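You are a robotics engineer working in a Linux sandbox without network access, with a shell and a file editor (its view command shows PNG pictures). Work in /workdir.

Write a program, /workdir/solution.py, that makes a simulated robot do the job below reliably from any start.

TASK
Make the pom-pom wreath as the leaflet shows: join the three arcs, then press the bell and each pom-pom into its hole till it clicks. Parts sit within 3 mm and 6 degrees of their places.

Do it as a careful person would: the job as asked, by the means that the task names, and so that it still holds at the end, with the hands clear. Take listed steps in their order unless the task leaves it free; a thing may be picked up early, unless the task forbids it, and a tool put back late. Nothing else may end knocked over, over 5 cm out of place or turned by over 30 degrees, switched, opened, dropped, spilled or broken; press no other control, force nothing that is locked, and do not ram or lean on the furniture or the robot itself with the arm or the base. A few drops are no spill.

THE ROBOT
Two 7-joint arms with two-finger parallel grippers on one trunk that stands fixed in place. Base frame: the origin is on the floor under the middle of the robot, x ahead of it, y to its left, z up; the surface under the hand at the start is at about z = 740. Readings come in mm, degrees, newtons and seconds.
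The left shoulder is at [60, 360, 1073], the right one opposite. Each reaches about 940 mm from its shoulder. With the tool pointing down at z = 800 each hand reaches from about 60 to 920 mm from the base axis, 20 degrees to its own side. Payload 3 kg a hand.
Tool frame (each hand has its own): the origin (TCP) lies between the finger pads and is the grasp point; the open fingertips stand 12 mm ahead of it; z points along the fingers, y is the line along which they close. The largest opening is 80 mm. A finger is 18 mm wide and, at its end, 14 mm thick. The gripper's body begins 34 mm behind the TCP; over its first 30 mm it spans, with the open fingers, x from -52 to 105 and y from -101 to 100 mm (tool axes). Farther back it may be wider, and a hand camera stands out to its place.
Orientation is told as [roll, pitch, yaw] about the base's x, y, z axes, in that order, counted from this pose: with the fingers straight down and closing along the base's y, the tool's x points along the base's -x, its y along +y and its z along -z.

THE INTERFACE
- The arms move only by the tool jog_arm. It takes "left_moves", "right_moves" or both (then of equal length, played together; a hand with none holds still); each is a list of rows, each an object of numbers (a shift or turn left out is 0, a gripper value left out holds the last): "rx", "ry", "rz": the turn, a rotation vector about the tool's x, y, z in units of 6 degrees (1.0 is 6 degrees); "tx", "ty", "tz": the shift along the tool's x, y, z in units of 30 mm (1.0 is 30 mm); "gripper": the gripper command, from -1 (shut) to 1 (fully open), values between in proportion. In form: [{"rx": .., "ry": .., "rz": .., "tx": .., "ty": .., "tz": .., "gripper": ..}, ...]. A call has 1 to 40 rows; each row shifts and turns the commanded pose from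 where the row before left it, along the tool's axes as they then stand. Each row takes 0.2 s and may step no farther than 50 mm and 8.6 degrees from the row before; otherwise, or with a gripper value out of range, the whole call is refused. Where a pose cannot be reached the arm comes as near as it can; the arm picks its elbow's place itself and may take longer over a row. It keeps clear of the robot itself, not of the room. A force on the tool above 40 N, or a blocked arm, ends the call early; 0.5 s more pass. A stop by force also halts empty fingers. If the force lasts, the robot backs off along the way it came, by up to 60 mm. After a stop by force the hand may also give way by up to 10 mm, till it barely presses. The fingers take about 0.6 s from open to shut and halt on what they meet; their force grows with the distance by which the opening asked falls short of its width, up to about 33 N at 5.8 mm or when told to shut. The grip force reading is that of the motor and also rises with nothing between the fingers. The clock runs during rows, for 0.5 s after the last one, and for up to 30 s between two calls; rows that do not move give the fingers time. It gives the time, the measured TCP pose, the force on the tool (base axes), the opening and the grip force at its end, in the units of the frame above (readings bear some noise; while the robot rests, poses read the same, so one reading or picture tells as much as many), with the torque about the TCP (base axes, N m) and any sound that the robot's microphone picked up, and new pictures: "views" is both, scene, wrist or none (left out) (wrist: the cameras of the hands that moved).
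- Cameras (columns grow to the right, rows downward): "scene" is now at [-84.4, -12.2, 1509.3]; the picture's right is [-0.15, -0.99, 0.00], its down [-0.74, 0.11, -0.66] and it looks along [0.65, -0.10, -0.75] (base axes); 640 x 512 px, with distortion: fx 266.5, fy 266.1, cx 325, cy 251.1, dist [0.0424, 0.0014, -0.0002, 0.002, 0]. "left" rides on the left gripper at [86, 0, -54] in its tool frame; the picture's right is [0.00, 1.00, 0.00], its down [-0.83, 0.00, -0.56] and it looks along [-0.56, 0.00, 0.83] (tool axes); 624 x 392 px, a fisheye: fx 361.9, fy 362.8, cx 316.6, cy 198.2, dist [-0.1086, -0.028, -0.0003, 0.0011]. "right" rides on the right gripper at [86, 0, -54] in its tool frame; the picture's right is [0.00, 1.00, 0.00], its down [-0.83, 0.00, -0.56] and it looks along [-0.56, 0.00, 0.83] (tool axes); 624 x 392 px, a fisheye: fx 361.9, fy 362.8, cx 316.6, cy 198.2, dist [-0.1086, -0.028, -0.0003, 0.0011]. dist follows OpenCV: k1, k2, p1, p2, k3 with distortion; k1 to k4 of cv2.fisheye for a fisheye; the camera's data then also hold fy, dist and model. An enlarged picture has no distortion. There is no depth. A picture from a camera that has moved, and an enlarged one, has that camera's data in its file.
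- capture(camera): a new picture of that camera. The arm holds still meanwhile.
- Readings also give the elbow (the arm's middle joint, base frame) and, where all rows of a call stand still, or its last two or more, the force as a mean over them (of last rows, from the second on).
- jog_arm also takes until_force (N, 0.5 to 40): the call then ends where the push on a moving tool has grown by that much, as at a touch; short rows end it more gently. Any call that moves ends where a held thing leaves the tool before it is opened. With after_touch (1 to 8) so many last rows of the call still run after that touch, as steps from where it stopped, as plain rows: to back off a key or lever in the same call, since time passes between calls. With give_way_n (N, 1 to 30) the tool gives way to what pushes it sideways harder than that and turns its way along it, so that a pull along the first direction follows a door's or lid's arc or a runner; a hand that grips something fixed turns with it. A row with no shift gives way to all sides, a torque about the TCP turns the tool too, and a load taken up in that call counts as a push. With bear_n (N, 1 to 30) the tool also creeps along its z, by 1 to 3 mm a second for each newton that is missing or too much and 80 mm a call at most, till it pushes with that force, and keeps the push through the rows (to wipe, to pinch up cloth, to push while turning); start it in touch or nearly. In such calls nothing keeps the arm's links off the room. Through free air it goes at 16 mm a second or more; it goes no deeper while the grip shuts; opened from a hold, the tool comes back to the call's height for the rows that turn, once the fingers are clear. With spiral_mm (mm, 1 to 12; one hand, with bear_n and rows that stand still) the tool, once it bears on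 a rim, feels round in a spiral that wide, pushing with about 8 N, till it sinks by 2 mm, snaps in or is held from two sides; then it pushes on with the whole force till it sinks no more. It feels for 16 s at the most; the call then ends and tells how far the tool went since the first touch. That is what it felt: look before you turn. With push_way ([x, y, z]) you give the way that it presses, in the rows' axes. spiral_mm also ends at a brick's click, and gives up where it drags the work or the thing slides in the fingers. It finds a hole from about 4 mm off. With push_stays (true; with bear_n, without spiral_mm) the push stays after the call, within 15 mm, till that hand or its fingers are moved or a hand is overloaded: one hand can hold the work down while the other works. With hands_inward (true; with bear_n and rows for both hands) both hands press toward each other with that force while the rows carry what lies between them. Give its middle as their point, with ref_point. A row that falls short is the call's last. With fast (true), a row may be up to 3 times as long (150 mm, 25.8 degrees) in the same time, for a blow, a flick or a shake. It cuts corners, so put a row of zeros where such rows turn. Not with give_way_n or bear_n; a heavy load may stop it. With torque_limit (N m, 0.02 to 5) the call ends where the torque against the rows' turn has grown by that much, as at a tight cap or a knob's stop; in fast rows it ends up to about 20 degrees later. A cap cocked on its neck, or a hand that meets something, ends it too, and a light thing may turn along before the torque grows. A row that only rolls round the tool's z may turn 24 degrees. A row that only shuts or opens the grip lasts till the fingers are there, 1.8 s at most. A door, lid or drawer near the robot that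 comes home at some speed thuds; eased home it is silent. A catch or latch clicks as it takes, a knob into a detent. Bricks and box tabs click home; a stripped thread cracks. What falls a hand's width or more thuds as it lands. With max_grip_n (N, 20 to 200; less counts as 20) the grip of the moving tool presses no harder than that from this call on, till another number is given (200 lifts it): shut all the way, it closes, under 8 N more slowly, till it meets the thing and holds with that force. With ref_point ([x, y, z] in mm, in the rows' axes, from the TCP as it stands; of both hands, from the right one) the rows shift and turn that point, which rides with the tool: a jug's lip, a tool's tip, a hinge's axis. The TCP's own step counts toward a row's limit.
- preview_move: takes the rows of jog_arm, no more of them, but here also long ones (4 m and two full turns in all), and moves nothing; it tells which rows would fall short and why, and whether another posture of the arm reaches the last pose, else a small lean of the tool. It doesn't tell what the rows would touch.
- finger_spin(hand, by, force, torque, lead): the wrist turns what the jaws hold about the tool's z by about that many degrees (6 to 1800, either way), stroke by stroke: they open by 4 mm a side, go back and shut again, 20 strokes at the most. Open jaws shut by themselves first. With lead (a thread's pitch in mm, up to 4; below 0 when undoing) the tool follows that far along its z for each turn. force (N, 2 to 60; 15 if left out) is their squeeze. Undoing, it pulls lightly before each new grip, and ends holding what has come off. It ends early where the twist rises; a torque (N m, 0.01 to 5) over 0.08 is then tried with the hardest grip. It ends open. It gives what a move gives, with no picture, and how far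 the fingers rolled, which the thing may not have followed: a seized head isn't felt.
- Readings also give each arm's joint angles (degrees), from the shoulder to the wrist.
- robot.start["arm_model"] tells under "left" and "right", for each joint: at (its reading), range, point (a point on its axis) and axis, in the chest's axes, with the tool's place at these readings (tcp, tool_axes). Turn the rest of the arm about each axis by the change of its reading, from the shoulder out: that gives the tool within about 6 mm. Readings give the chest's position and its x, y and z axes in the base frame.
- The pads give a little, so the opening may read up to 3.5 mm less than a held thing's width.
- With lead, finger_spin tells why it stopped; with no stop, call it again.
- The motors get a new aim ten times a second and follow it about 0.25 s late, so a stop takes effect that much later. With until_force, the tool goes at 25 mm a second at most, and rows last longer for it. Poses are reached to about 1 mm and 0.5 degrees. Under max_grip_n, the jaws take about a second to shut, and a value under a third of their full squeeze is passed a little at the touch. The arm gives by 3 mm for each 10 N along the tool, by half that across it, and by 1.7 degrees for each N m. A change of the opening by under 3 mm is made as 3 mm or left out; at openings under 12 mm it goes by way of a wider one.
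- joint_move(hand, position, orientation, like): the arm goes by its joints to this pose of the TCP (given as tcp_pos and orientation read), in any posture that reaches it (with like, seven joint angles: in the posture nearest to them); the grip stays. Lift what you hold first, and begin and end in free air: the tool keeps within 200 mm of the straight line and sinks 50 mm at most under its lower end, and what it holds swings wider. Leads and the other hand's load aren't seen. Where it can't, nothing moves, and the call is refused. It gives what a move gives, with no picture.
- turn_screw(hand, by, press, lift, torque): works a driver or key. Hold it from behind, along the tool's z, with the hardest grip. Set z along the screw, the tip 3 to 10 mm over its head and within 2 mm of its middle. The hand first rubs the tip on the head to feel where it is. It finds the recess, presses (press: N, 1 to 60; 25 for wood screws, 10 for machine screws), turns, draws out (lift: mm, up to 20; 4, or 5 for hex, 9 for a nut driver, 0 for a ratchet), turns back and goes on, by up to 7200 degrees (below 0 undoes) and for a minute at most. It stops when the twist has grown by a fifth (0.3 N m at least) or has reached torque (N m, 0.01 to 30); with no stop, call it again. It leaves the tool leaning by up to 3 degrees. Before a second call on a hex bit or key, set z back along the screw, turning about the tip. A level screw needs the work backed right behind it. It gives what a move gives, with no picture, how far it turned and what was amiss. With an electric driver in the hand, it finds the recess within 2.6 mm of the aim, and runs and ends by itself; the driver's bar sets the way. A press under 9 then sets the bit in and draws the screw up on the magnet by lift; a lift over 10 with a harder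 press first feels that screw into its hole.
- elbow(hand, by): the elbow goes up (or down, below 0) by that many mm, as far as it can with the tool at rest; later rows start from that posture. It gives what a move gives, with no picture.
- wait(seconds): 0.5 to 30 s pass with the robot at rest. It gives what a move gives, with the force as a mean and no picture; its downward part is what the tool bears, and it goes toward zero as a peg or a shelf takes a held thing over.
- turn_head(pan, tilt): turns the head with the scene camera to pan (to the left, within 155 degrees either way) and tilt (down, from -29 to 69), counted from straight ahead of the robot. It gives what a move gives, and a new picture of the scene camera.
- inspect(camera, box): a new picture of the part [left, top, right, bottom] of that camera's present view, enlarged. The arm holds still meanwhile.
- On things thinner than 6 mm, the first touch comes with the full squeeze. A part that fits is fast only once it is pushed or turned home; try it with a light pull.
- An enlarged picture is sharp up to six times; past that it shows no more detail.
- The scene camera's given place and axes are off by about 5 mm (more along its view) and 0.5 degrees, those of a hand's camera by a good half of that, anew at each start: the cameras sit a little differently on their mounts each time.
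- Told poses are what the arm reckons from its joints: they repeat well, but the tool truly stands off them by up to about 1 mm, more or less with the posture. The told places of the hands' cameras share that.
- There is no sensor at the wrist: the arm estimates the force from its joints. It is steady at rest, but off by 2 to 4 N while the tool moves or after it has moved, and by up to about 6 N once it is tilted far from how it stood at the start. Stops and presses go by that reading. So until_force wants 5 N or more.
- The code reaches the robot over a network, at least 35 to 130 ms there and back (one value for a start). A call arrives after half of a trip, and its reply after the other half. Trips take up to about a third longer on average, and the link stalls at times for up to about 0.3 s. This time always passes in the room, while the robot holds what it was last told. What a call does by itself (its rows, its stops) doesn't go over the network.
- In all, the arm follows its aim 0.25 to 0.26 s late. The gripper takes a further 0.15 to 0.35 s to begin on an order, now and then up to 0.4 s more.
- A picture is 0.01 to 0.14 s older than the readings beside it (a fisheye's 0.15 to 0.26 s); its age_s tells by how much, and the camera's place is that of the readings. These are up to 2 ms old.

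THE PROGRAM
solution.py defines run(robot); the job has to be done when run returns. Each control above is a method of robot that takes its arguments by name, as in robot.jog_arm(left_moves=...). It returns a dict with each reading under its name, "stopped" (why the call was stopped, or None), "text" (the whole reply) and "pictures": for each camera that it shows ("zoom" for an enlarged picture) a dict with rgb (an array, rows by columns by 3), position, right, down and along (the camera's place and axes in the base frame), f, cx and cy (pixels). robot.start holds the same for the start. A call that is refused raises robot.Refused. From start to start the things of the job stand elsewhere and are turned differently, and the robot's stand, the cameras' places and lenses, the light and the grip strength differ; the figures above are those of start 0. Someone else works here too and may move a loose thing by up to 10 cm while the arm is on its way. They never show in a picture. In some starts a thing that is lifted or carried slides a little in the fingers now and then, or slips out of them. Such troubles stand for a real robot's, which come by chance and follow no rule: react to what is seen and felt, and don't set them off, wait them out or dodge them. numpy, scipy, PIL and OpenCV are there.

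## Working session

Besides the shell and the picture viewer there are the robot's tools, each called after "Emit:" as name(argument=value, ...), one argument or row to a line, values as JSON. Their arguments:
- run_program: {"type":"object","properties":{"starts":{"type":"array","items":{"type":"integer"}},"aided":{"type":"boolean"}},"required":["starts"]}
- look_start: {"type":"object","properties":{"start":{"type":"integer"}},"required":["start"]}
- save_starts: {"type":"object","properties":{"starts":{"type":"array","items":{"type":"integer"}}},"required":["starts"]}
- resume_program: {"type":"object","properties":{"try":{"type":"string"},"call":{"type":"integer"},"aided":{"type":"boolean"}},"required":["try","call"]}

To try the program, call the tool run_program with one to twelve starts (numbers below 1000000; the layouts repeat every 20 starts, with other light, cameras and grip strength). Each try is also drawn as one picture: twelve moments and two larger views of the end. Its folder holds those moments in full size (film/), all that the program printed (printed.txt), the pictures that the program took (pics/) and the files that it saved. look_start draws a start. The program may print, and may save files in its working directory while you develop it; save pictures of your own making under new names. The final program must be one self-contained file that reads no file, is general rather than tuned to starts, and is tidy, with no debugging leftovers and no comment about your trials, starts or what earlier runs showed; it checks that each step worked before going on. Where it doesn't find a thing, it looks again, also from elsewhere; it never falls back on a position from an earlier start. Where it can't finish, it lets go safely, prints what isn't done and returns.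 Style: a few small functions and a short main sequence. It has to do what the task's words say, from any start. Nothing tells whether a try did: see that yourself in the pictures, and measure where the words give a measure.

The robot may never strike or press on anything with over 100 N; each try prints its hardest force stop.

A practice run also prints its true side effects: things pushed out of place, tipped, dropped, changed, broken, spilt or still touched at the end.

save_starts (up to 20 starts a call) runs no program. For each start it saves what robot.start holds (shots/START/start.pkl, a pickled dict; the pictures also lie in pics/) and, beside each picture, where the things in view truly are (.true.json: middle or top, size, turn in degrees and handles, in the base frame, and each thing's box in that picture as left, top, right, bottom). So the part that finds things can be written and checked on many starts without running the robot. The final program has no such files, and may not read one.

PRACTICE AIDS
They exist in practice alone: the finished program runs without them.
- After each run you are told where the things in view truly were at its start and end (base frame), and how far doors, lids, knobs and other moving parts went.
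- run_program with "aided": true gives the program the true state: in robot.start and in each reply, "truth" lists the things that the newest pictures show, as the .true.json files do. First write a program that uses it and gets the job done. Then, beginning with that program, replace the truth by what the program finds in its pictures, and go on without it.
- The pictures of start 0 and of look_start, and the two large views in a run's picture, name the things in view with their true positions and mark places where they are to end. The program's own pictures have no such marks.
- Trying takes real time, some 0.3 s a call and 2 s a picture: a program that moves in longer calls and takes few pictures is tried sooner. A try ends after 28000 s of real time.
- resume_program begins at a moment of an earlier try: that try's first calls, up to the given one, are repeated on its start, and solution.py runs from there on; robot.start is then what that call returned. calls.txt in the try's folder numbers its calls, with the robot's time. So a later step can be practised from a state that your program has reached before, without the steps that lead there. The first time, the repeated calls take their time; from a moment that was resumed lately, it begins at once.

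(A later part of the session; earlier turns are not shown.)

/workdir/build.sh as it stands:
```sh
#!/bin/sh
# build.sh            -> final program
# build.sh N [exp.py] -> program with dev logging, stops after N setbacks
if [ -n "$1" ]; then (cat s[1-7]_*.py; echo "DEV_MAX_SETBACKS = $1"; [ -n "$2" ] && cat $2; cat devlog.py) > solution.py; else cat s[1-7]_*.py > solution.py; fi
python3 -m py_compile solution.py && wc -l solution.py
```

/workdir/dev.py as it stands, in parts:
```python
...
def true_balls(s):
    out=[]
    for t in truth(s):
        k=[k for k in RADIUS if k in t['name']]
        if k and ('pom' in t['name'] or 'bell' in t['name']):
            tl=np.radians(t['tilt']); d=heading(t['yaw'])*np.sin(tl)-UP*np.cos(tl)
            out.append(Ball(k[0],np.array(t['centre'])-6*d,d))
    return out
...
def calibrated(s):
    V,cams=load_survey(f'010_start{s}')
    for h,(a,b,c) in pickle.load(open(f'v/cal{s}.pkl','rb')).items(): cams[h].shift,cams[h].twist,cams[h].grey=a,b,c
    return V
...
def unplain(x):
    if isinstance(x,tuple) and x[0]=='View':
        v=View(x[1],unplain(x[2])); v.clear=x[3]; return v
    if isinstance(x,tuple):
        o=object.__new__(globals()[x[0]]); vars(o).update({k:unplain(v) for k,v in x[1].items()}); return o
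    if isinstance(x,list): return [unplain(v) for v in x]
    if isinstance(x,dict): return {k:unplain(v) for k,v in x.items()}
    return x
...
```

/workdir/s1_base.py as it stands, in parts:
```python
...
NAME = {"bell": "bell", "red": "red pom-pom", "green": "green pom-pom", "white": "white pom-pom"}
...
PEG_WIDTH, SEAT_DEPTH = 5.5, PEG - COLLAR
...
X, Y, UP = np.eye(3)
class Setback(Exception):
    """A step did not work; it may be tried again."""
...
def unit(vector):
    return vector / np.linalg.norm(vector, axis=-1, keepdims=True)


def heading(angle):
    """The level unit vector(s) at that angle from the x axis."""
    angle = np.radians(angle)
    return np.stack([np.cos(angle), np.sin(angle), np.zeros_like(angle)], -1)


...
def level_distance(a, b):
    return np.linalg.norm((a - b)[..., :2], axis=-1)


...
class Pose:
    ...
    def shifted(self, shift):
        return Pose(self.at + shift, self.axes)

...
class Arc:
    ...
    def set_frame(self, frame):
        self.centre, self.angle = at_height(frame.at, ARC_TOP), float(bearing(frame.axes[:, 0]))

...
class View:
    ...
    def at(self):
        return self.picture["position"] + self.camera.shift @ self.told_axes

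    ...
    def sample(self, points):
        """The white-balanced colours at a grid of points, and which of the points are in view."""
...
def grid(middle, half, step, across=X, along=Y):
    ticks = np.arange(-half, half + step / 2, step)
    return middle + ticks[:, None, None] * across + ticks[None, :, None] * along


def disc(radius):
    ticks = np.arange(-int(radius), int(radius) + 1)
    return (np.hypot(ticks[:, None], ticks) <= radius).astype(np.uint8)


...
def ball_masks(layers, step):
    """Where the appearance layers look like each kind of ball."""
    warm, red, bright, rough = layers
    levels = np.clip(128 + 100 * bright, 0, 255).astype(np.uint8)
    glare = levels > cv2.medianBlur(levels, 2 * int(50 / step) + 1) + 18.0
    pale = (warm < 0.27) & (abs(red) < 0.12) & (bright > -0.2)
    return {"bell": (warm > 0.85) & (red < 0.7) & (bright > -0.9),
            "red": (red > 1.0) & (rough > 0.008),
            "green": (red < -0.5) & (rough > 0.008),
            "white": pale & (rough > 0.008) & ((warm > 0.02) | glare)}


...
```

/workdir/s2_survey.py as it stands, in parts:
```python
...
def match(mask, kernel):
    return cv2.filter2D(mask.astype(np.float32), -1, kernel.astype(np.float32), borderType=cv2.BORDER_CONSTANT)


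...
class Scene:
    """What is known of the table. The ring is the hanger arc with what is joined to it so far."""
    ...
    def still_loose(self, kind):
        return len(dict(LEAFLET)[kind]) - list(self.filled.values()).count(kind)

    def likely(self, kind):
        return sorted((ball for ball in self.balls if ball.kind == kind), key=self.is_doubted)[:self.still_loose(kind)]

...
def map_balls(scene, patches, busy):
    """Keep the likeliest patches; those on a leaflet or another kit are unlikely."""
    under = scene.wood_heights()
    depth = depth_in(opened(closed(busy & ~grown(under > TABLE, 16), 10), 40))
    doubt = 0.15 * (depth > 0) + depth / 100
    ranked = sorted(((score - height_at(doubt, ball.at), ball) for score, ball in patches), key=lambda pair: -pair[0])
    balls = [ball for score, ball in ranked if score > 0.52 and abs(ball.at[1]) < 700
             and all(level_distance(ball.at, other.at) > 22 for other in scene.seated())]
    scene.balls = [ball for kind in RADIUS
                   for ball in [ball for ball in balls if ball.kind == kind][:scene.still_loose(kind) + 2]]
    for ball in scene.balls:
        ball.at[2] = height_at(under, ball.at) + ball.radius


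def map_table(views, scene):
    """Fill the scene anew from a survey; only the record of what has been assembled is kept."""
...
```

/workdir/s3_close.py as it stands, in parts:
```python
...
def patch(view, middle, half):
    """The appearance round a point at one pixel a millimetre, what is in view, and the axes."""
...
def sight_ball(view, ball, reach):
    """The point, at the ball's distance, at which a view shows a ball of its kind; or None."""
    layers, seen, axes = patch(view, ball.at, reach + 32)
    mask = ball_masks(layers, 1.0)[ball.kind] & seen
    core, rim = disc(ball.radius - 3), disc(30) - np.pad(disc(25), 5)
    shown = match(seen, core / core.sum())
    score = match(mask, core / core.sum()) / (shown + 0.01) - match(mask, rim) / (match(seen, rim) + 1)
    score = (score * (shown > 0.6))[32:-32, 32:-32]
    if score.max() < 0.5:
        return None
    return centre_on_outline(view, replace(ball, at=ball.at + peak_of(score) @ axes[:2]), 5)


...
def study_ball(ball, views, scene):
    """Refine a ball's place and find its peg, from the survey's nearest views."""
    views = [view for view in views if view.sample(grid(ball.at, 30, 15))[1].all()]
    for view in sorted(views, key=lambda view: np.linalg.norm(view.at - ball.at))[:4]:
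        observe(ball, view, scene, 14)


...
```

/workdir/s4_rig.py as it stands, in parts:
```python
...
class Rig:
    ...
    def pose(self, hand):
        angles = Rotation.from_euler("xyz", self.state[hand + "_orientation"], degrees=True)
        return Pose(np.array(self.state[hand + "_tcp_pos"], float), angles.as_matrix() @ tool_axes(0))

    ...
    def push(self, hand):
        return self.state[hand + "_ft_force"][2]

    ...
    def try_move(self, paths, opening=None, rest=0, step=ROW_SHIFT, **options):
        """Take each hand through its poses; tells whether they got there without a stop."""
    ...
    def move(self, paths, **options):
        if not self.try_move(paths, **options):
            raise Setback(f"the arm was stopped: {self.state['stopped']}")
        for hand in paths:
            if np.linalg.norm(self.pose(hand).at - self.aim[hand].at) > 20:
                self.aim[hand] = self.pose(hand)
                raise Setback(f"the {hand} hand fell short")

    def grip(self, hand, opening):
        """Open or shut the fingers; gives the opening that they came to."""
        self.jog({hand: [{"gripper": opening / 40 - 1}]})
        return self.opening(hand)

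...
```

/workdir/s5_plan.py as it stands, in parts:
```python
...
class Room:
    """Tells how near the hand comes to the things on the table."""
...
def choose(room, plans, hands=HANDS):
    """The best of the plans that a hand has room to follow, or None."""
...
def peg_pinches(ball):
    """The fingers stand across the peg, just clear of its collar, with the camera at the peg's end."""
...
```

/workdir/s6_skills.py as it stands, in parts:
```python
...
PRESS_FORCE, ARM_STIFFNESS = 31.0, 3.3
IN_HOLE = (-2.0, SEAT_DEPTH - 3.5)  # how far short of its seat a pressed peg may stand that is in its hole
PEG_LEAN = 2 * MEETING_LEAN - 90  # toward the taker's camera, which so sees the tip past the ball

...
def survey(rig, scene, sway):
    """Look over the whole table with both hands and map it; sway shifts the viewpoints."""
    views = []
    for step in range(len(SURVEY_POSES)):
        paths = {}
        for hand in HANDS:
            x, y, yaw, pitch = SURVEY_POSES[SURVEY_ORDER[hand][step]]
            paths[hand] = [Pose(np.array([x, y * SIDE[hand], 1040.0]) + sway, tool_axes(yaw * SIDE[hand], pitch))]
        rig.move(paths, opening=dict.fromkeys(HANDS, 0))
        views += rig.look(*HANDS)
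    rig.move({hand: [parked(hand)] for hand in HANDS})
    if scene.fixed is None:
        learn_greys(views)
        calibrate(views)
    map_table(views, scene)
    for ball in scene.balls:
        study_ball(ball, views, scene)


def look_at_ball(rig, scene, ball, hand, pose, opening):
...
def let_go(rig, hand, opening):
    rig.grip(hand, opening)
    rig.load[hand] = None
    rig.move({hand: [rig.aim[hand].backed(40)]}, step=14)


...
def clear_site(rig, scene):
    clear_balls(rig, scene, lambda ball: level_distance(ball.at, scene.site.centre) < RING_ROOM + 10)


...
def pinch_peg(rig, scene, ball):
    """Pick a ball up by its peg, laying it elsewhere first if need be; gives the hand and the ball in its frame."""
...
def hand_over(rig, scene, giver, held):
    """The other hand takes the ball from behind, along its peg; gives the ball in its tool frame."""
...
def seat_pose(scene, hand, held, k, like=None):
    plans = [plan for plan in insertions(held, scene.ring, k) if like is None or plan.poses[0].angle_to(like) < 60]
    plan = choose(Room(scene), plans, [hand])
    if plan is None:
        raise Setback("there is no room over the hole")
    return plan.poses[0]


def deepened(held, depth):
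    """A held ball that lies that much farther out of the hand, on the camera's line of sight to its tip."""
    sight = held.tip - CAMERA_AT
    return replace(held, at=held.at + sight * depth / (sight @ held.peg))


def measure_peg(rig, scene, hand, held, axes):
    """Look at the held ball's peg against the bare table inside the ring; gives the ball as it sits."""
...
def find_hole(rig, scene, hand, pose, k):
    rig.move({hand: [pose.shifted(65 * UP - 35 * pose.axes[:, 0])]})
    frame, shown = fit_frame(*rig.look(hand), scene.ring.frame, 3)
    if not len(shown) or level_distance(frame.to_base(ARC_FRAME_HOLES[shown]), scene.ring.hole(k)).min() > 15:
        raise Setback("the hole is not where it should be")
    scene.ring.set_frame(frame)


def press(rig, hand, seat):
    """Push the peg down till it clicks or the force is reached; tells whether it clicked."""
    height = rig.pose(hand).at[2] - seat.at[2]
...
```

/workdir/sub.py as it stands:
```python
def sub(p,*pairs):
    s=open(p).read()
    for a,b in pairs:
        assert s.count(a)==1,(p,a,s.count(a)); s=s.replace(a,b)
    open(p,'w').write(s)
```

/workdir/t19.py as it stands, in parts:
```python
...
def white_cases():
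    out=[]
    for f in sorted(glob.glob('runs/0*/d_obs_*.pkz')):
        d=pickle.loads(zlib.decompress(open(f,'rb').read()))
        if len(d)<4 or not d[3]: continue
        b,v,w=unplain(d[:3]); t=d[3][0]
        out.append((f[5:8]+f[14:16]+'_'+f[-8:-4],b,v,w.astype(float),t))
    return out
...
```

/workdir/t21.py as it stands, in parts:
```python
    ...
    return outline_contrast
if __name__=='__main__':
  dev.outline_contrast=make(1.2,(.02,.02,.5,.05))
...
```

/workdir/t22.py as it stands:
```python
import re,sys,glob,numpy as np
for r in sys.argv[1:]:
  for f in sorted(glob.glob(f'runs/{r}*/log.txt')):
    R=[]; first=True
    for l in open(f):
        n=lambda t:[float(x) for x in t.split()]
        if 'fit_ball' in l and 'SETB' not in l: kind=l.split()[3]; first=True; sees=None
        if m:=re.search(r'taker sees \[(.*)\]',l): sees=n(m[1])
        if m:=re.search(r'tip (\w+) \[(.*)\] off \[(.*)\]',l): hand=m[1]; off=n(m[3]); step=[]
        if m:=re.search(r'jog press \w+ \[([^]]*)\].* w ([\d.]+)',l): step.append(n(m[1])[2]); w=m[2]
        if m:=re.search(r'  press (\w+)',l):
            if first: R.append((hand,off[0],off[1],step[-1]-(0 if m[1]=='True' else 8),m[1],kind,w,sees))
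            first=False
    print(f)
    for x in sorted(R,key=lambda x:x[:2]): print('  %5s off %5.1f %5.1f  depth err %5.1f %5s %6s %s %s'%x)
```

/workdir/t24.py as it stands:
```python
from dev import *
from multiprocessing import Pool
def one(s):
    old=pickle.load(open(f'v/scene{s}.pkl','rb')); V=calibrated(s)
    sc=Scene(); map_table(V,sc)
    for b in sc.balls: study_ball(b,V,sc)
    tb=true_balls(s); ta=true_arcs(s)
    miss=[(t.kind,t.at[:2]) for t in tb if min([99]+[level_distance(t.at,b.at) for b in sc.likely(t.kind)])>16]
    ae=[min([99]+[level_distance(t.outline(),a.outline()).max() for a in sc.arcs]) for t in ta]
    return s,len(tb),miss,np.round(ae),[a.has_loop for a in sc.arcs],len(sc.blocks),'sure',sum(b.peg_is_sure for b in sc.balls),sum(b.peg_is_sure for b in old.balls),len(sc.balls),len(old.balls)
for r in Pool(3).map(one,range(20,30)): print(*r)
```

```bash
cd /workdir; ls runs/028_start42 | grep -v '^d_'; cat > pl.sh <<'EOF'
#!/bin/sh
# compact press log
for r in "$@"; do echo $r; grep -E 'jog press|  press|fit_ball|  tip|SETB|find_hole|taker sees' runs/$r/log.txt | sed -E 's/ +/ /g; s/jog press (left|right)//; s/\] \[[^]]*\] F \[[^,]*,[^,]*, ([^]]*)\] w [0-9.]*/]F\1/; s/heard: //; s/fit find_hole 3 //; s/moved (\[[^]]*\]).*/mv\1/; s/tip (left|right) \[[^]]*\]/\1/;s/\[.stopped in row[^:]*: /STOP /' | awk '/fit_ball [a-z]* [0-9]/{printf "\n%s %s %s %s:", $1,$2,$4,$5; next}/press/{printf " =%s;",$4; next}{ $1="";$2=""; printf "%s", $0}' | sed -E 's/ +/ /g'; echo; done
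EOF
chmod +x pl.sh; ./pl.sh 028_start40 028_start42 028_start43 | grep -E 'False|028_' | cut -c1-1500; python3 t22.py 028_start4 | grep -v True
```

```text
calls.txt
film
film.png
joints.npy
log.txt
pics
printed.txt
solution.py
tiles.png
028_start40
428.1 c215 green 6: taker sees [ 2.5 -0.2 0.7] left off [-0.1 -0.5 -0.1] [1 4 5 7] mv[-0.3 1.4 -0.2] [ 0.5 -0.6 10.9]F19.8 [ 1.1 -1.1 10.9]F28.9 =False; left off [-0. 0. -0.] [1 4 5 7] mv[ 0.2 -0.2 -0.6] [ 1. -0.6 4.8]F6.2 [ 1. -0.7 -0.7]F9.9 ['snap'] =True;
741.4 c388 white 9: taker sees [ 1.8 -0.1 0.6] left off [0.7 2. 0.8] [3 9] mv[0.3 0.1 0. ] [ 1. -0.7 10.6]F20.9 [ 1.4 -1.1 10.7]F28.3 =False; left off [ 0.2 -0.2 0.1] [3 9] mv[ 0.2 -0. -0.1] [ 0.2 -0.2 4.3]F10.2 [ 0.3 -0.3 -1. ]F12.5 ['snap'] =True;
028_start42
198.0 c90 bell 0: taker sees [ 0.9 -0.2 1.5] left off [-0.1 0. -0.1] [ 2 3 4 8 9 10 11] mv[-0.8 -1.9 -0.2] [ 1.8 -1.8 11.1]F19.8 [ 2.3 -2.9 10.6]F21.8 [ 2.5 -3. 8.5]F25.3 [ 2.3 -3.8 8.1]F27.1 [ 3.6 -3.8 7.1]F26.6 [ 5.1 -3.4 5.8]F27.3 =False; left off [-1.5 -2.7 -1.3] [ 2 3 4 8 9 10 11] mv[ 0.3 0.1 -0. ] [ 0.4 -0.3 7.6]F9.9 [ 0.6 -0.9 6.2]F19.9 [ 1.4 -2.4 5.7]F23.9 [ 1.7 -2.7 5.3]F27.7 [ 1.8 -2.9 4.9]F29.3 =False; [0.2 0.5 2.7]F0.5 [-0.2 0.5 -3.6]F4.8 [ 0.5 -0.1 -3.5]F12.9 [ 0.5 -0.1 -3.5]F26.0 [ 0.5 -0.1 -3.6]F29.5 =False; SETBACK the peg met neither its hole nor the wood beside it ['fit_ball']
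028_start43
194.7 c82 bell 0: taker sees [ 0.8 -0.1 0.5] left off [-0.8 0.1 -0.8] [0 1 2 4 5 6 7] mv[-0.5 0.6 1.3] [ 0.7 -1.9 9.6]F13.8 [ 1.4 -2.2 9.3]F23.2 [ 1.9 -2.5 9.2]F28.5 =False; left off [0.8 0.6 0.7] [0 1 2 4 5 6 7] mv[-0. -0.5 1.2] [ 0.5 -1. 8.6]F11.8 [ 0.8 -1.2 8.5]F23.4 [ 1.7 -1.7 8. ]F26.3 [ 1.9 -1.8 7.9]F30.6 =False; left off [0.2 0.1 0.2] [0 1 2 4 5 6 7] mv[ 0.4 -0.7 1.3] [ 0.9 -0.7 9.4]F14.3 [ 1. -0.8 9.4]F26.1 [ 1.2 -0.9 9.4]F27.9 [ 2.4 -1.7 9.1]F29.7 =False; left off [0.5 0.4 0.5] [0 1 2 4 5 6 7] mv[ 0.1 -0.9 1.4] [ 0.7 -0.7 7.4]F10.9 [ 1.1 -1.1 7.3]F23.0 [ 2. -1.7 6.9]F25.9 [ 1.2 -2.6 4. ]F23.3 [ 1.3 -2.7 3.9]F27.4 [ 1.4 -2.6 3.8]F28.8 =False; [ 0. -0.4 0.7]F0.6 [ 0. -0.6 -5.4]F0.9 [ 0.1 -1.3 -8.3]F5.6 [ 0.2 -1.4 -8.3]F20.7 [ 0.4 -1.8 -8.3]F25.2 [ 1. -2. -8.1]F29.6 =False; SETBACK the peg met neither its hole nor the wood beside it ['fit_ball']
455.0 c215 red 4: taker sees [0.7 0.1 0.5] right off [-0.7 -0. -0.7] [ 4 5 6 8 9 10 11] mv[-0. -0.4 -0.3] [0.7 0.3 8. ]F13.1 [1.2 0.6 7.8]F26.7 [1.8 0.8 7.6]F28.4 =False; right off [ 0. -0.5 0. ] [ 4 5 6 8 9 10 11] mv[ 0.5 -0. -0.1] [1.3 0.3 9.1]F17.1 [1.9 1. 9. ]F26.6 [2.2 1.2 9.1]F27.5 [2.5 1.2 9.2]F30.5 =False; right off [0.2 0.1 0.2] [ 4 5 6 8 9 10 11] mv[ 0.2 -0.1 -0.1] [ 1. -0.3 9.1]F17.4 [ 1.5 -0.1 9.1]F26.2 [1.9 0. 8.9]F29.8 =False; right off [-0.4 0. -0.3] [ 4 5 6 8 9 10 11] mv[ 0.6 -0.1 -0.3] [0.4 0.1 5. ]F6.0 [ 0.3 -0.3 -1.1]F7.6 ['snap'] =True;
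824.6 c430 white 3: taker sees [ 1.1 0.1 -0.4] left off [-1. 2. -0.9] [3 7 9] mv[ 0.6 -0.1 1.2] [ 1.2 -0.7 8.6]F15.4 [ 2. -1.2 8.8]F22.8 [ 2.5 -1.7 8.7]F28.7 =False; left off [-0.1 0. -0.1] [3 7 9] mv[ 0.9 -0.5 1. ] [ 1.1 -0.9 9. ]F13.8 [ 1.4 -1.3 8.9]F23.3 [ 1.7 -1.6 8.9]F26.9 [ 1.9 -2. 8.8]F30.4 =False; left off [-0.1 -0.2 -0.1] [3 7 9] mv[ 1. -0.5 0.8] [-0.1 -0.5 9.5]F15.2 [ 0.4 -1. 9.4]F24.2 [ 0.9 -1.5 9.5]F28.4 =False; left off [0.2 0.2 0.1] [3 7 9] mv[ 0.8 -0.4 1.1] [0.7 0.1 5. ]F5.4 [ 0.6 -0.1 2.2]F11.9 [ 1. -0.3 -1.4]F16.8 ['snap'] =True;
runs/028_start40/log.txt
   left off  -0.1  -0.5  depth err   2.9 False  green 38.7 [2.5, -0.2, 0.7]
   left off   0.7   2.0  depth err   2.7 False  white 38.5 [1.8, -0.1, 0.6]
runs/028_start42/log.txt
   left off  -0.1   0.0  depth err  -2.2 False   bell 34.3 [0.9, -0.2, 1.5]
runs/028_start43/log.txt
   left off  -1.0   2.0  depth err   0.7 False  white 38.0 [1.1, 0.1, -0.4]
   left off  -0.8   0.1  depth err   1.2 False   bell 33.1 [0.8, -0.1, 0.5]
  right off  -0.7  -0.0  depth err  -0.4 False    red 38.6 [0.7, 0.1, 0.5]
```

```bash
cd /workdir && grep -vE 'jog press|  press|  tip|find_hole|taker sees|unwind' runs/028_start43/log.txt | awk '$1>900' | cut -c1-200; grep -E "SETB" -B4 runs/028_start42/log.txt | tail -5 | cut -c1-200
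```

```text
 923.9 c487 fit_ball white 5
 932.4 c490   observe white True [ 715.5 -427.7  760.1] moved [-0.3 -0.8  0.5] peg 9 el 1 turned 0 True 881
 932.4 c490      truth [721.0, -426.0, 760.0] el 0 err [ 0.4 -0.7  0.2]
 938.4 c494   grasped right [ 748.6 -422.   762.6] [   0.2   -0.1 -170.9] err [0.1 0.3 0.5] w 4.3 cost -8
 968.9 c512 fit_ball white 7
 978.1 c516   observe white True [ 752.1 -234.8  759.3] moved [-0.2 -0.1 -0.4] peg -160 el 3 turned 3 True 913
 978.1 c516      truth [745.0, -238.0, 760.0] el 0 err [ 1.4  1.1 -0.3]
 984.2 c520   grasped right [ 720.3 -246.5  760.7] [ 0.  -0.2 19.8] err [-0.3 -0.2 -0.6] w 4.6 cost -10
1018.5 c539 fit_ball white 9
1027.0 c542   observe white False [470.7  97.3 760.4] moved [0. 0. 0.] peg -148 el 2 turned 0 True 198
1027.0 c542      truth [465.0, 94.0, 760.0] el 0 err [0.6 0.1 0.6]
1027.0 c542 SETBACK the white pom-pom is not where it was seen ['fit_ball']
1027.0 c542 stand_clear
1060.7 c557 survey [([418.0, -108.0], 271, 3, True)] w767,191 w471,97 w784,-664?
1060.7 c557 fit_ball white 9
1060.7 c557  aside white [767.9 191.5 760.3] el -1 True
1076.8 c559   observe white True [767.8 190.9 761.3] moved [-0.1 -0.6  1. ] peg -100 el -2 turned 1 True 283
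1076.8 c559      truth [766.0, 184.0, 760.0] el 0 err [0.8 1.  1.1]
1083.8 c563   grasped left [767.4 191.3 762.2] [ -0.1  -0.1 -90. ] err [-0.4  0.4 -0.1] w 38.9 cost -8
1097.6 c569   observe white True [578.4 353.8 760. ] moved [-1.6  3.8 -0.5] peg -151 el 7 turned 13 True 717
1097.6 c569      truth [572.0, 350.0, 760.0] el 0 err [1.2 1.  0.8]
1103.7 c573   grasped left [549.5 338.1 762.1] [ 0.  -0.1 28.6] err [0.4 0.4 0.1] w 4.6 cost -10
1134.0 c591 fit_ball white 11
1140.4 c593   observe white False [ 784. -664.  760.] moved [0. 0. 0.] peg 0 el 0 turned 90 False 0
1140.4 c593 SETBACK the white pom-pom is not where it was seen ['fit_ball']
1140.4 c593 stand_clear
1173.5 c609 survey [([418.0, -108.0], 272, 3, True)] w471,97 w593,628?
1173.5 c609 fit_ball white 11
1189.4 c611   observe white False [593.8 628.3 760. ] moved [0. 0. 0.] peg 55 el 0 turned 0 False 0
1189.4 c611 SETBACK the white pom-pom is not where it was seen ['fit_ball']
1189.4 c611 stand_clear
1221.7 c626 survey [([418.0, -108.0], 272, 3, True)] w471,97 w786,-664? w594,632?
1221.7 c626 fit_ball white 11
1242.0 c629   observe white False [471.1  97.3 760.7] moved [0. 0. 0.] peg -148 el 1 turned 0 True 163
1242.0 c629      truth [465.0, 94.0, 760.0] el 0 err [1.  0.2 0.8]
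1242.0 c629 SETBACK the white pom-pom is not where it was seen ['fit_ball']
1242.0 c629 stand_clear
1274.7 c644 survey [([418.0, -108.0], 272, 3, True)] w471,97
1274.7 c644 fit_ball white 11
1290.8 c646   observe white True [471.2  97.  760.5] moved [ 0.2 -0.   0.2] peg -148 el 2 turned 0 True 970
1290.8 c646      truth [465.0, 94.0, 760.0] el 0 err [ 1.1 -0.1  0.7]
1296.8 c650   grasped right [443.2  79.5 762.7] [-0.2 -0.2 32. ] err [0.5 0.1 0.2] w 4.3 cost -11
1330.0 c669 stand_clear
 427.4 c210   press True yaw -135
 430.7 c213 fit_ball red 8
 430.7 c213  aside red [716.7 184.  760.1] el -0 True
 434.8 c215   observe red False [716.7 184.  760.1] moved [0. 0. 0.] peg 35 el -0 turned 0 True 149
 434.8 c215 SETBACK the red pom-pom is not where it was seen ['fit_ball', 'lay_ball_aside']
```

View /workdir/runs/028_start43/tiles.png

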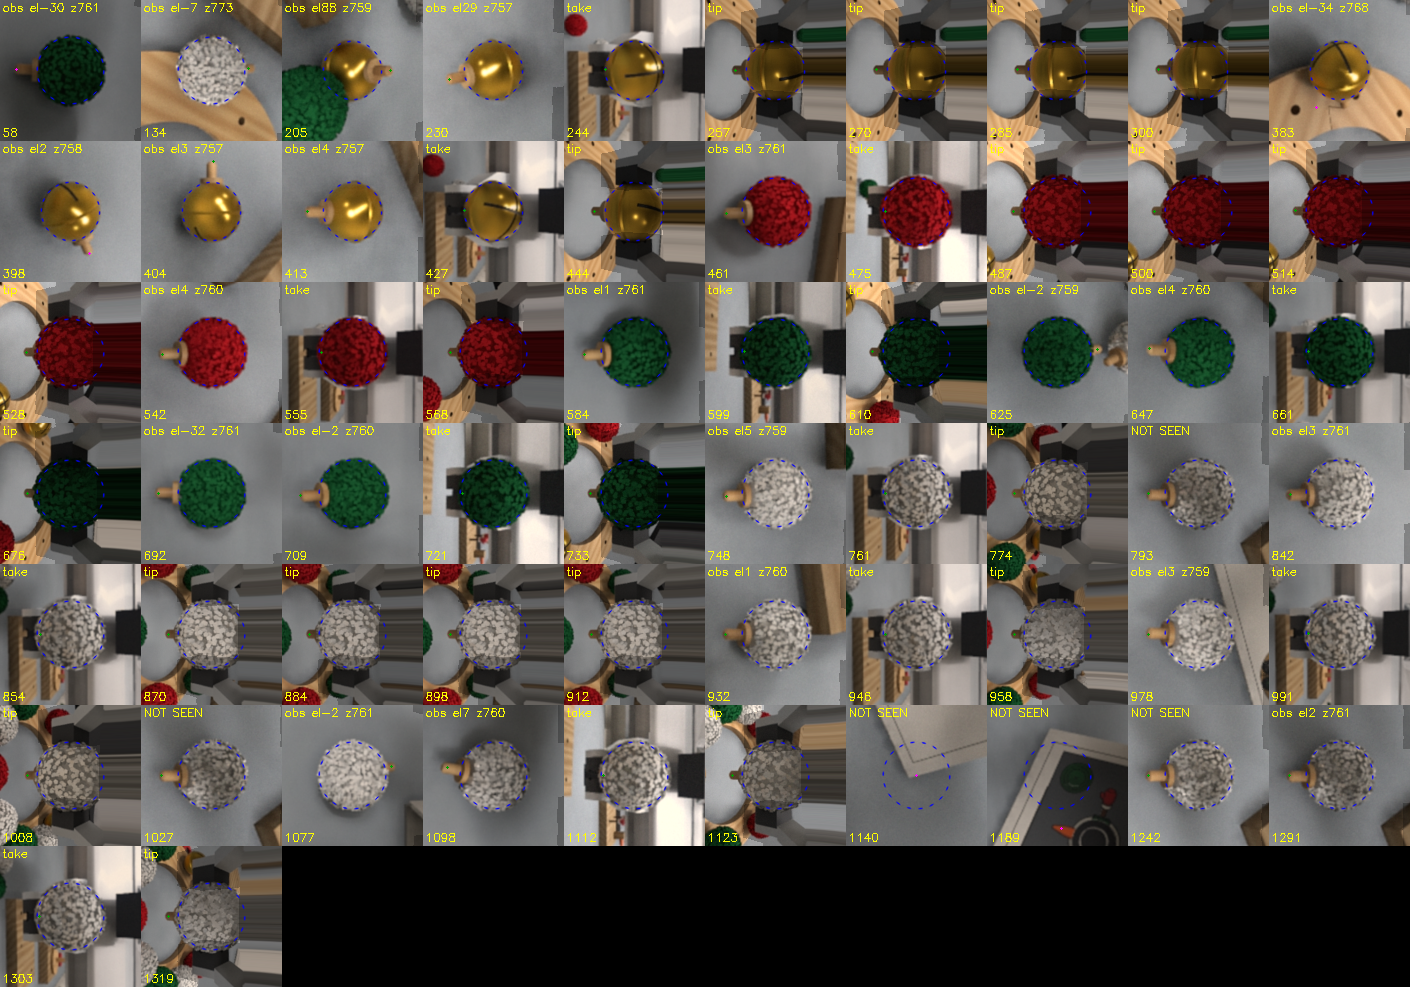

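```bash
cd /workdir && cat > t25.py <<'EOF'
from dev import *
import zlib,dev
def cases():
    for f in sorted(glob.glob('runs/0*/d_obs_*.pkz')):
        d=pickle.loads(zlib.decompress(open(f,'rb').read()))
        if len(d)<4: continue
        b,v,w=unplain(d[:3]); yield f[5:8]+f[14:16]+'_'+f[-8:-4],b,v,w.astype(float),d[3]
def score(view,ball,masks,reach=30):
    layers, seen, axes = patch(view, ball.at, reach + 32)
    mask = masks(layers, 1.0)[ball.kind] & seen
    core, rim = disc(ball.radius - 3), disc(30) - np.pad(disc(25), 5)
    shown = match(seen, core / core.sum())
    s = match(mask, core / core.sum()) / (shown + 0.01) - match(mask, rim) / (match(seen, rim) + 1)
    return (s * (shown > 0.6))[32:-32, 32:-32].max(), [np.percentile(l[52:-52,52:-52],[10,50]) for l in layers]
def new(layers,step):
    m=ball_masks(layers,step); warm,red,bright,rough=layers
    m['white']|=(warm>0.02)&(warm<0.27)&(abs(red)<0.12)&(bright>-0.9)&(rough>0.02)
    return m
if __name__=='__main__':
    R=[]
    for n,b,v,w,t in cases():
        a,st=score(v,b,ball_masks); R.append((round(float(a),2),round(float(score(v,b,new)[0]),2),n,b.kind,bool(t),st))
    R.sort(key=lambda r:r[0]); print(len(R))
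    for r in R[:22]: print(*r[:5],*r[5][:3],r[5][3]*100)
    print('new',sorted(r[1] for r in R if r[4])[:12])
EOF
python3 t25.py
```

```text
151
0.0 0.0 02741_0209 bell False [-0.01 -0.  ] [-0.01 -0.01] [0.02 0.06] [0.08 0.1 ]
0.16 0.16 02842_0434 red False [-0.01  0.  ] [-0.01 -0.  ] [-0.18 -0.06] [0.25 0.3 ]
0.35 0.95 02843_0792 white True [0.14 0.17] [0.06 0.07] [-0.42 -0.3 ] [3.62 4.83]
0.39 0.96 02843_1027 white True [0.12 0.16] [0.06 0.07] [-0.45 -0.29] [3.85 4.68]
0.44 0.53 02843_1189 white False [-0.02  0.04] [-0.35  0.02] [-1.03 -0.71] [3.27 4.92]
0.45 0.46 02843_1140 white False [-0.02  0.01] [-0.02  0.  ] [-0.26 -0.15] [0.4  2.55]
0.5 0.96 02843_1242 white True [0.12 0.15] [0.05 0.06] [-0.4  -0.24] [3.38 5.05]
0.51 0.95 02843_1290 white True [0.13 0.16] [0.06 0.07] [-0.4  -0.27] [3.45 4.7 ]
0.69 0.93 02840_0830 white True [0.11 0.14] [0.05 0.06] [-0.42 -0.12] [5.23 6.37]
0.72 0.72 02843_0204 bell True [0.65 1.54] [-0.17  0.28] [-0.87 -0.29] [3.88 6.37]
0.77 0.74 02843_0978 white True [0.09 0.11] [0.04 0.05] [-0.06  0.1 ] [3.6  4.65]
0.81 0.94 02741_0970 white True [0.09 0.11] [0.04 0.05] [-0.25  0.  ] [4.77 5.93]
0.82 0.9 02741_0786 white True [0.13 0.16] [0.06 0.07] [-0.28 -0.1 ] [5.23 6.02]
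0.82 0.97 02842_0059 white True [0.09 0.12] [0.04 0.05] [-0.29 -0.12] [3.62 4.65]
0.83 0.94 02840_0767 white True [0.09 0.12] [0.04 0.05] [-0.35 -0.13] [3.97 5.78]
0.84 0.93 02741_1295 white True [0.09 0.11] [0.04 0.05] [-0.24  0.01] [4.75 5.85]
0.84 0.84 02748_0677 white True [0.09 0.1 ] [0.05 0.05] [0.18 0.31] [2.55 2.98]
0.84 0.94 02842_1037 white True [0.03 0.08] [0.   0.04] [-0.36 -0.03] [4.6  6.13]
0.85 0.96 02843_0841 white True [0.1  0.12] [0.04 0.05] [-0.3  -0.11] [4.68 5.75]
0.87 0.93 02741_0082 white True [0.11 0.14] [0.05 0.06] [-0.28 -0.03] [5.38 6.37]
0.89 0.87 02741_1036 white True [0.13 0.16] [0.05 0.06] [-0.25 -0.07] [5.62 6.37]
0.89 0.98 02741_1278 white True [0.1  0.12] [0.05 0.05] [-0.25 -0.02] [4.83 5.97]
new [0.72, 0.74, 0.84, 0.87, 0.89, 0.89, 0.9, 0.9, 0.9, 0.91, 0.91, 0.91]
```

```bash
cd /workdir && python3 - <<'EOF'
from sub import sub
sub('s1_base.py',('''    pale = (warm < 0.27) & (abs(red) < 0.12) & (bright > -0.2)
''','''    pale = (warm < 0.27) & (abs(red) < 0.12) & (bright > np.where(rough > 0.025, -0.7, -0.2))
'''))
sub('s3_close.py',('    if score.max() < 0.5:\n','    if score.max() < 0.58:\n'))
EOF
python3 t25.py | head -9; python3 t24.py; sed -n '/^def press/,$p' s6_skills.py
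```

```text
151
0.0 0.0 02741_0209 bell False [-0.01 -0.  ] [-0.01 -0.01] [0.02 0.06] [0.08 0.1 ]
0.16 0.16 02842_0434 red False [-0.01  0.  ] [-0.01 -0.  ] [-0.18 -0.06] [0.25 0.3 ]
0.46 0.46 02843_1140 white False [-0.02  0.01] [-0.02  0.  ] [-0.26 -0.15] [0.4  2.55]
0.47 0.53 02843_1189 white False [-0.02  0.04] [-0.35  0.02] [-1.03 -0.71] [3.27 4.92]
0.72 0.72 02843_0204 bell True [0.65 1.54] [-0.17  0.28] [-0.87 -0.29] [3.88 6.37]
0.74 0.74 02843_0978 white True [0.09 0.11] [0.04 0.05] [-0.06  0.1 ] [3.6  4.65]
0.84 0.84 02748_0677 white True [0.09 0.1 ] [0.05 0.05] [0.18 0.31] [2.55 2.98]
0.89 0.89 02840_0178 bell True [0.67 1.54] [0.2 0.3] [-0.64 -0.4 ] [1.88 6.37]
20 12 [] [6. 3. 5.] [True, False, False] 2 sure 9 9 14 14
21 12 [] [3. 4. 4.] [False, True, False] 2 sure 11 11 13 13
22 12 [] [2. 1. 2.] [False, True, False] 2 sure 10 11 14 14
23 12 [('white', array([ 750.6 , -235.85]))] [3. 2. 3.] [True, False, False] 2 sure 12 12 14 14
24 12 [] [2. 3. 1.] [False, True, False] 2 sure 12 12 14 14
25 12 [('white', array([763.94,  73.48]))] [3. 4. 3.] [False, False, True] 2 sure 9 9 13 13
26 12 [] [0. 2. 2.] [False, True, False] 2 sure 11 11 14 14
27 12 [] [2. 4. 3.] [False, False, True] 2 sure 12 13 15 15
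28 12 [] [2. 4. 3.] [False, False, False] 2 sure 10 9 14 13
29 12 [('white', array([ 596.31, -445.01]))] [1. 3. 0.] [False, False, True] 2 sure 11 11 14 14
def press(rig, hand, seat):
    """Push the peg down till it clicks or the force is reached; tells whether it clicked."""
    height = rig.pose(hand).at[2] - seat.at[2]
    height, rig.sounds = min(height - 3, SEAT_DEPTH - 7), ""
    for _ in range(6):
        reached = rig.try_move({hand: [seat.shifted(height * UP)]}, step=2, rest=1, until_force=PRESS_FORCE)
        missing = PRESS_FORCE - rig.push(hand)
        if "snap" in rig.sounds or missing < 3 or not reached:
            break
        height -= min(missing / ARM_STIFFNESS, 6)
    return "snap" in rig.sounds


def insert(rig, hand, seat, held):
    """Set the peg on the hole and press; gives whether it clicked, and how far short of its seat it stands."""
    rig.move({hand: [seat.shifted(30 * UP), seat.shifted((SEAT_DEPTH + 5) * UP)]}, step=15, rest=1)
    rig.aim[hand] = rig.pose(hand)
    for tries_left in (2, 1, 0):
        clicked = press(rig, hand, seat)
        short = rig.pose(hand).at[2] - seat.at[2]
        rig.try_move({hand: [rig.pose(hand)]})
        if clicked or not tries_left or not IN_HOLE[0] < short < IN_HOLE[1]:
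            return clicked, short
        rig.grip(hand, 2 * held.radius + 6)  # a peg that jams rights itself once it is let go
        rig.grip(hand, 0)


def fit_ball(rig, scene, kind, k):
    """Steps 4 to 7: fetch a ball of that kind and press it into hole k."""
    clear_site(rig, scene)
    balls = scene.likely(kind)
    if not balls:
        raise Setback(f"no loose {NAME[kind]} is in sight")
    ball = min(balls, key=lambda ball: (choose(Room(scene, [ball]), peg_pinches(ball)) is None, not ball.peg_is_sure))
    hand, held = hand_over(rig, scene, *pinch_peg(rig, scene, ball))
    seat = seat_pose(scene, hand, held, k)
    for guess in (0 * X, 0 * X, 2 * X, -2 * X, 2 * Y, -2 * Y):
        held = measure_peg(rig, scene, hand, held, seat.axes)
        find_hole(rig, scene, hand, seat_pose(scene, hand, held, k, seat), k)
        seat = seat_pose(scene, hand, held, k, seat)
        clicked, short = insert(rig, hand, seat.shifted(seat.axes @ guess), held)
        if clicked or IN_HOLE[0] < short < IN_HOLE[1]:
            scene.filled[k] = kind
            scene.unclicked += [k] * (not clicked)
            return let_go(rig, hand, 2 * held.radius + 10)
        rig.move({hand: [rig.aim[hand].shifted(30 * UP)]}, step=10)
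        if not IN_HOLE[0] < short < SEAT_DEPTH + 9:
            raise Setback("the peg met neither its hole nor the wood beside it")
        held = deepened(held, short - SEAT_DEPTH)
    raise Setback("the peg does not find the hole")
```

```bash
cd /workdir && cat > t26.py <<'EOF'
from dev import *
from multiprocessing import Pool
def one(s):
    V=calibrated(s)
    sc=Scene(); map_table(V,sc); out=[]
    tb=true_balls(s)
    for i,b in enumerate(sc.balls):
        n=sum(view.sample(grid(b.at, 30, 15))[1].all() for view in V)
        study_ball(b,V,sc)
        ok=min(level_distance(t.at,b.at) for t in tb if t.kind==b.kind)<16
        miss=[np.linalg.norm(np.cross(b.at-o,unit(p-o))) for o,p,w in b.sightings]
        out.append((ok,s,i,b.kind,b.at,n,len(b.sightings),round(float(np.max(b.evidence))),b.peg_is_sure,np.round(miss,1)))
    return out
R=sum(Pool(2).map(one,range(20,30)),[])
for r in R:
    if not r[0] or r[6]<min(r[5],4) or r[5]<2: print(*r)
EOF
python3 t26.py | sort
```

```text
False 20 12 white [ 852.19 -623.67  760.  ] 3 1 0 False [0.]
False 20 13 white [836. 176. 760.] 4 0 0 False []
False 21 12 white [595.03 569.57 760.  ] 3 1 0 False [0.]
False 22 12 white [ 786. -564.  760.] 3 0 0 False []
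False 22 13 white [798.17 217.07 760.  ] 4 1 0 False [0.]
False 23 11 white [ 800.17 -671.27  760.  ] 2 1 0 False [0.]
False 23 13 white [788. 126. 760.] 5 0 0 False []
False 24 12 white [908.  90. 760.] 4 0 0 False []
False 24 13 white [788.  78. 760.] 8 0 0 False []
False 25 11 white [586. 560. 760.] 3 0 0 False []
False 25 12 white [852. 100. 760.] 6 0 0 False []
False 26 12 white [976. 244. 760.] 3 0 0 False []
False 26 13 white [ 778. -662.  760.] 2 0 0 False []
False 27 13 white [ 799.78 -472.59  760.  ] 4 1 0 False [0.]
False 27 14 white [846. -98. 760.] 6 0 0 False []
False 27 3 red [ 684.17 -579.17  760.  ] 2 1 36 True [0.]
False 28 12 white [774. 288. 760.] 5 0 0 False []
False 28 13 white [ 800.48 -473.37  760.  ] 4 1 0 False [0.]
False 29 11 white [596.53 661.02 760.  ] 2 1 0 False [0.]
False 29 13 white [ 774. -656.  760.] 2 0 0 False []
True 22 6 white [522.61 -13.41 760.45] 5 3 71 True [0.5 0.5 0.1]
True 23 0 bell [ 710.29 -315.57  757.94] 4 2 158 True [0.1 0.2]
True 23 9 white [ 716.03 -426.63  760.05] 4 3 70 True [0.4 1.3 0.1]
True 25 0 bell [ 708.56 -423.82  757.88] 4 2 184 True [0.1 0.5]
True 25 7 white [ 739.53 -317.38  760.29] 4 3 61 True [0.3 0.1 1.2]
True 28 6 white [622.3  290.02 760.  ] 5 1 11 False [0.]
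True 29 8 white [ 728.02 -319.55  760.16] 4 3 216 True [0.1 0.5 1.8]
```

```bash
cd /workdir && python3 - <<'EOF'
from sub import sub
sub('s2_survey.py',('[:scene.still_loose(kind) + 2]]','[:scene.still_loose(kind) + 3]]'))
s=open('s6_skills.py').read()
s=s[:s.index('def press(')]+'''def press(rig, hand, seat):
    """Set the peg down lightly and, if it dips in, push till it clicks; tells whether it did."""
    height, rig.sounds = 2.5, ""
    for _ in range(6):
        reached = rig.try_move({hand: [seat.shifted(height * UP)]}, step=2, rest=1, until_force=PRESS_FORCE - 6)
        missing = PRESS_FORCE - rig.push(hand)
        if "snap" in rig.sounds or rig.pose(hand).at[2] - seat.at[2] > ON_WOOD or missing < 3 or not reached:
            break
        height -= min(missing / ARM_STIFFNESS, 6)
    return "snap" in rig.sounds


def insert(rig, hand, seat, held):
    """Try the peg in one place; gives whether it clicked, and how far short of its seat it stands."""
    rig.move({hand: [rig.aim[hand].shifted(5 * UP), seat.shifted((SEAT_DEPTH + 5) * UP)]}, step=15, rest=1)
    rig.aim[hand] = rig.pose(hand)
    for tries_left in (2, 1, 0):
        clicked = press(rig, hand, seat)
        short = rig.pose(hand).at[2] - seat.at[2]
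        rig.try_move({hand: [rig.pose(hand)]})
        if clicked or not tries_left or not IN_HOLE[0] < short < IN_HOLE[1]:
            return clicked, short
        rig.grip(hand, 2 * held.radius + 6)  # a peg that jams rights itself once it is let go
        rig.grip(hand, 0)


def seat_ball(rig, scene, hand, held, k):
    """Aim the peg at hole k, feel round about till it goes in, and press; tells whether it clicked."""
    seat = seat_pose(scene, hand, held, k)
    for spread in (2.0, 3.4, 1.2):
        held = measure_peg(rig, scene, hand, held, seat.axes)
        find_hole(rig, scene, hand, seat_pose(scene, hand, held, k, seat), k)
        for tried, probe in enumerate(PROBES):
            seat = seat_pose(scene, hand, held, k, seat)
            clicked, short = insert(rig, hand, seat.shifted(spread * seat.axes @ probe), held)
            if clicked or IN_HOLE[0] < short < IN_HOLE[1]:
                return clicked
            if not IN_HOLE[0] < short < SEAT_DEPTH + 12:
                raise Setback("the peg met neither its hole nor the wood beside it")
            if not tried:  # it stands on the wood, which tells how far it sticks out of the hand
                held = deepened(held, short - SEAT_DEPTH)
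        rig.move({hand: [rig.aim[hand].shifted(30 * UP)]}, step=10)
    raise Setback("the peg does not find its hole")


def fit_ball(rig, scene, kind, k):
    """Steps 4 to 7: fetch a ball of that kind and press it into hole k."""
    clear_site(rig, scene)
    balls = scene.likely(kind)
    if not balls:
        raise Setback(f"no loose {NAME[kind]} is in sight")
    ball = min(balls, key=lambda ball: (choose(Room(scene, [ball]), peg_pinches(ball)) is None, not ball.peg_is_sure))
    hand, held = hand_over(rig, scene, *pinch_peg(rig, scene, ball))
    if not seat_ball(rig, scene, hand, held, k):
        scene.unclicked.append(k)
    scene.filled[k] = kind
    let_go(rig, hand, 2 * held.radius + 10)
'''
open('s6_skills.py','w').write(s)
sub('s6_skills.py',('''PEG_LEAN =''','''ON_WOOD = SEAT_DEPTH - 1.8  # and beyond which it surely is not
PROBES = np.vstack([np.zeros((2, 3)), heading(np.array([180, 0, 120, 300, 240, 60]))])
PEG_LEAN ='''),
('''        study_ball(ball, views, scene)
''','''        study_ball(ball, views, scene)
    scene.balls.sort(key=lambda ball: len(ball.sightings) < 2)
'''),
('''    scene.ring.set_frame(frame)


def press''','''    scene.ring.set_frame(frame)
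    rig.move({hand: [pose.shifted(30 * UP)]})


def press'''))
EOF
python3 t26.py | sort | awk '{print $1}' | uniq -c; python3 t26.py | grep -E '^False.* [234] [0-9]+ (True|False)'; ./build.sh 20
```

```text
     25 False
      7 True
1719 solution.py
```

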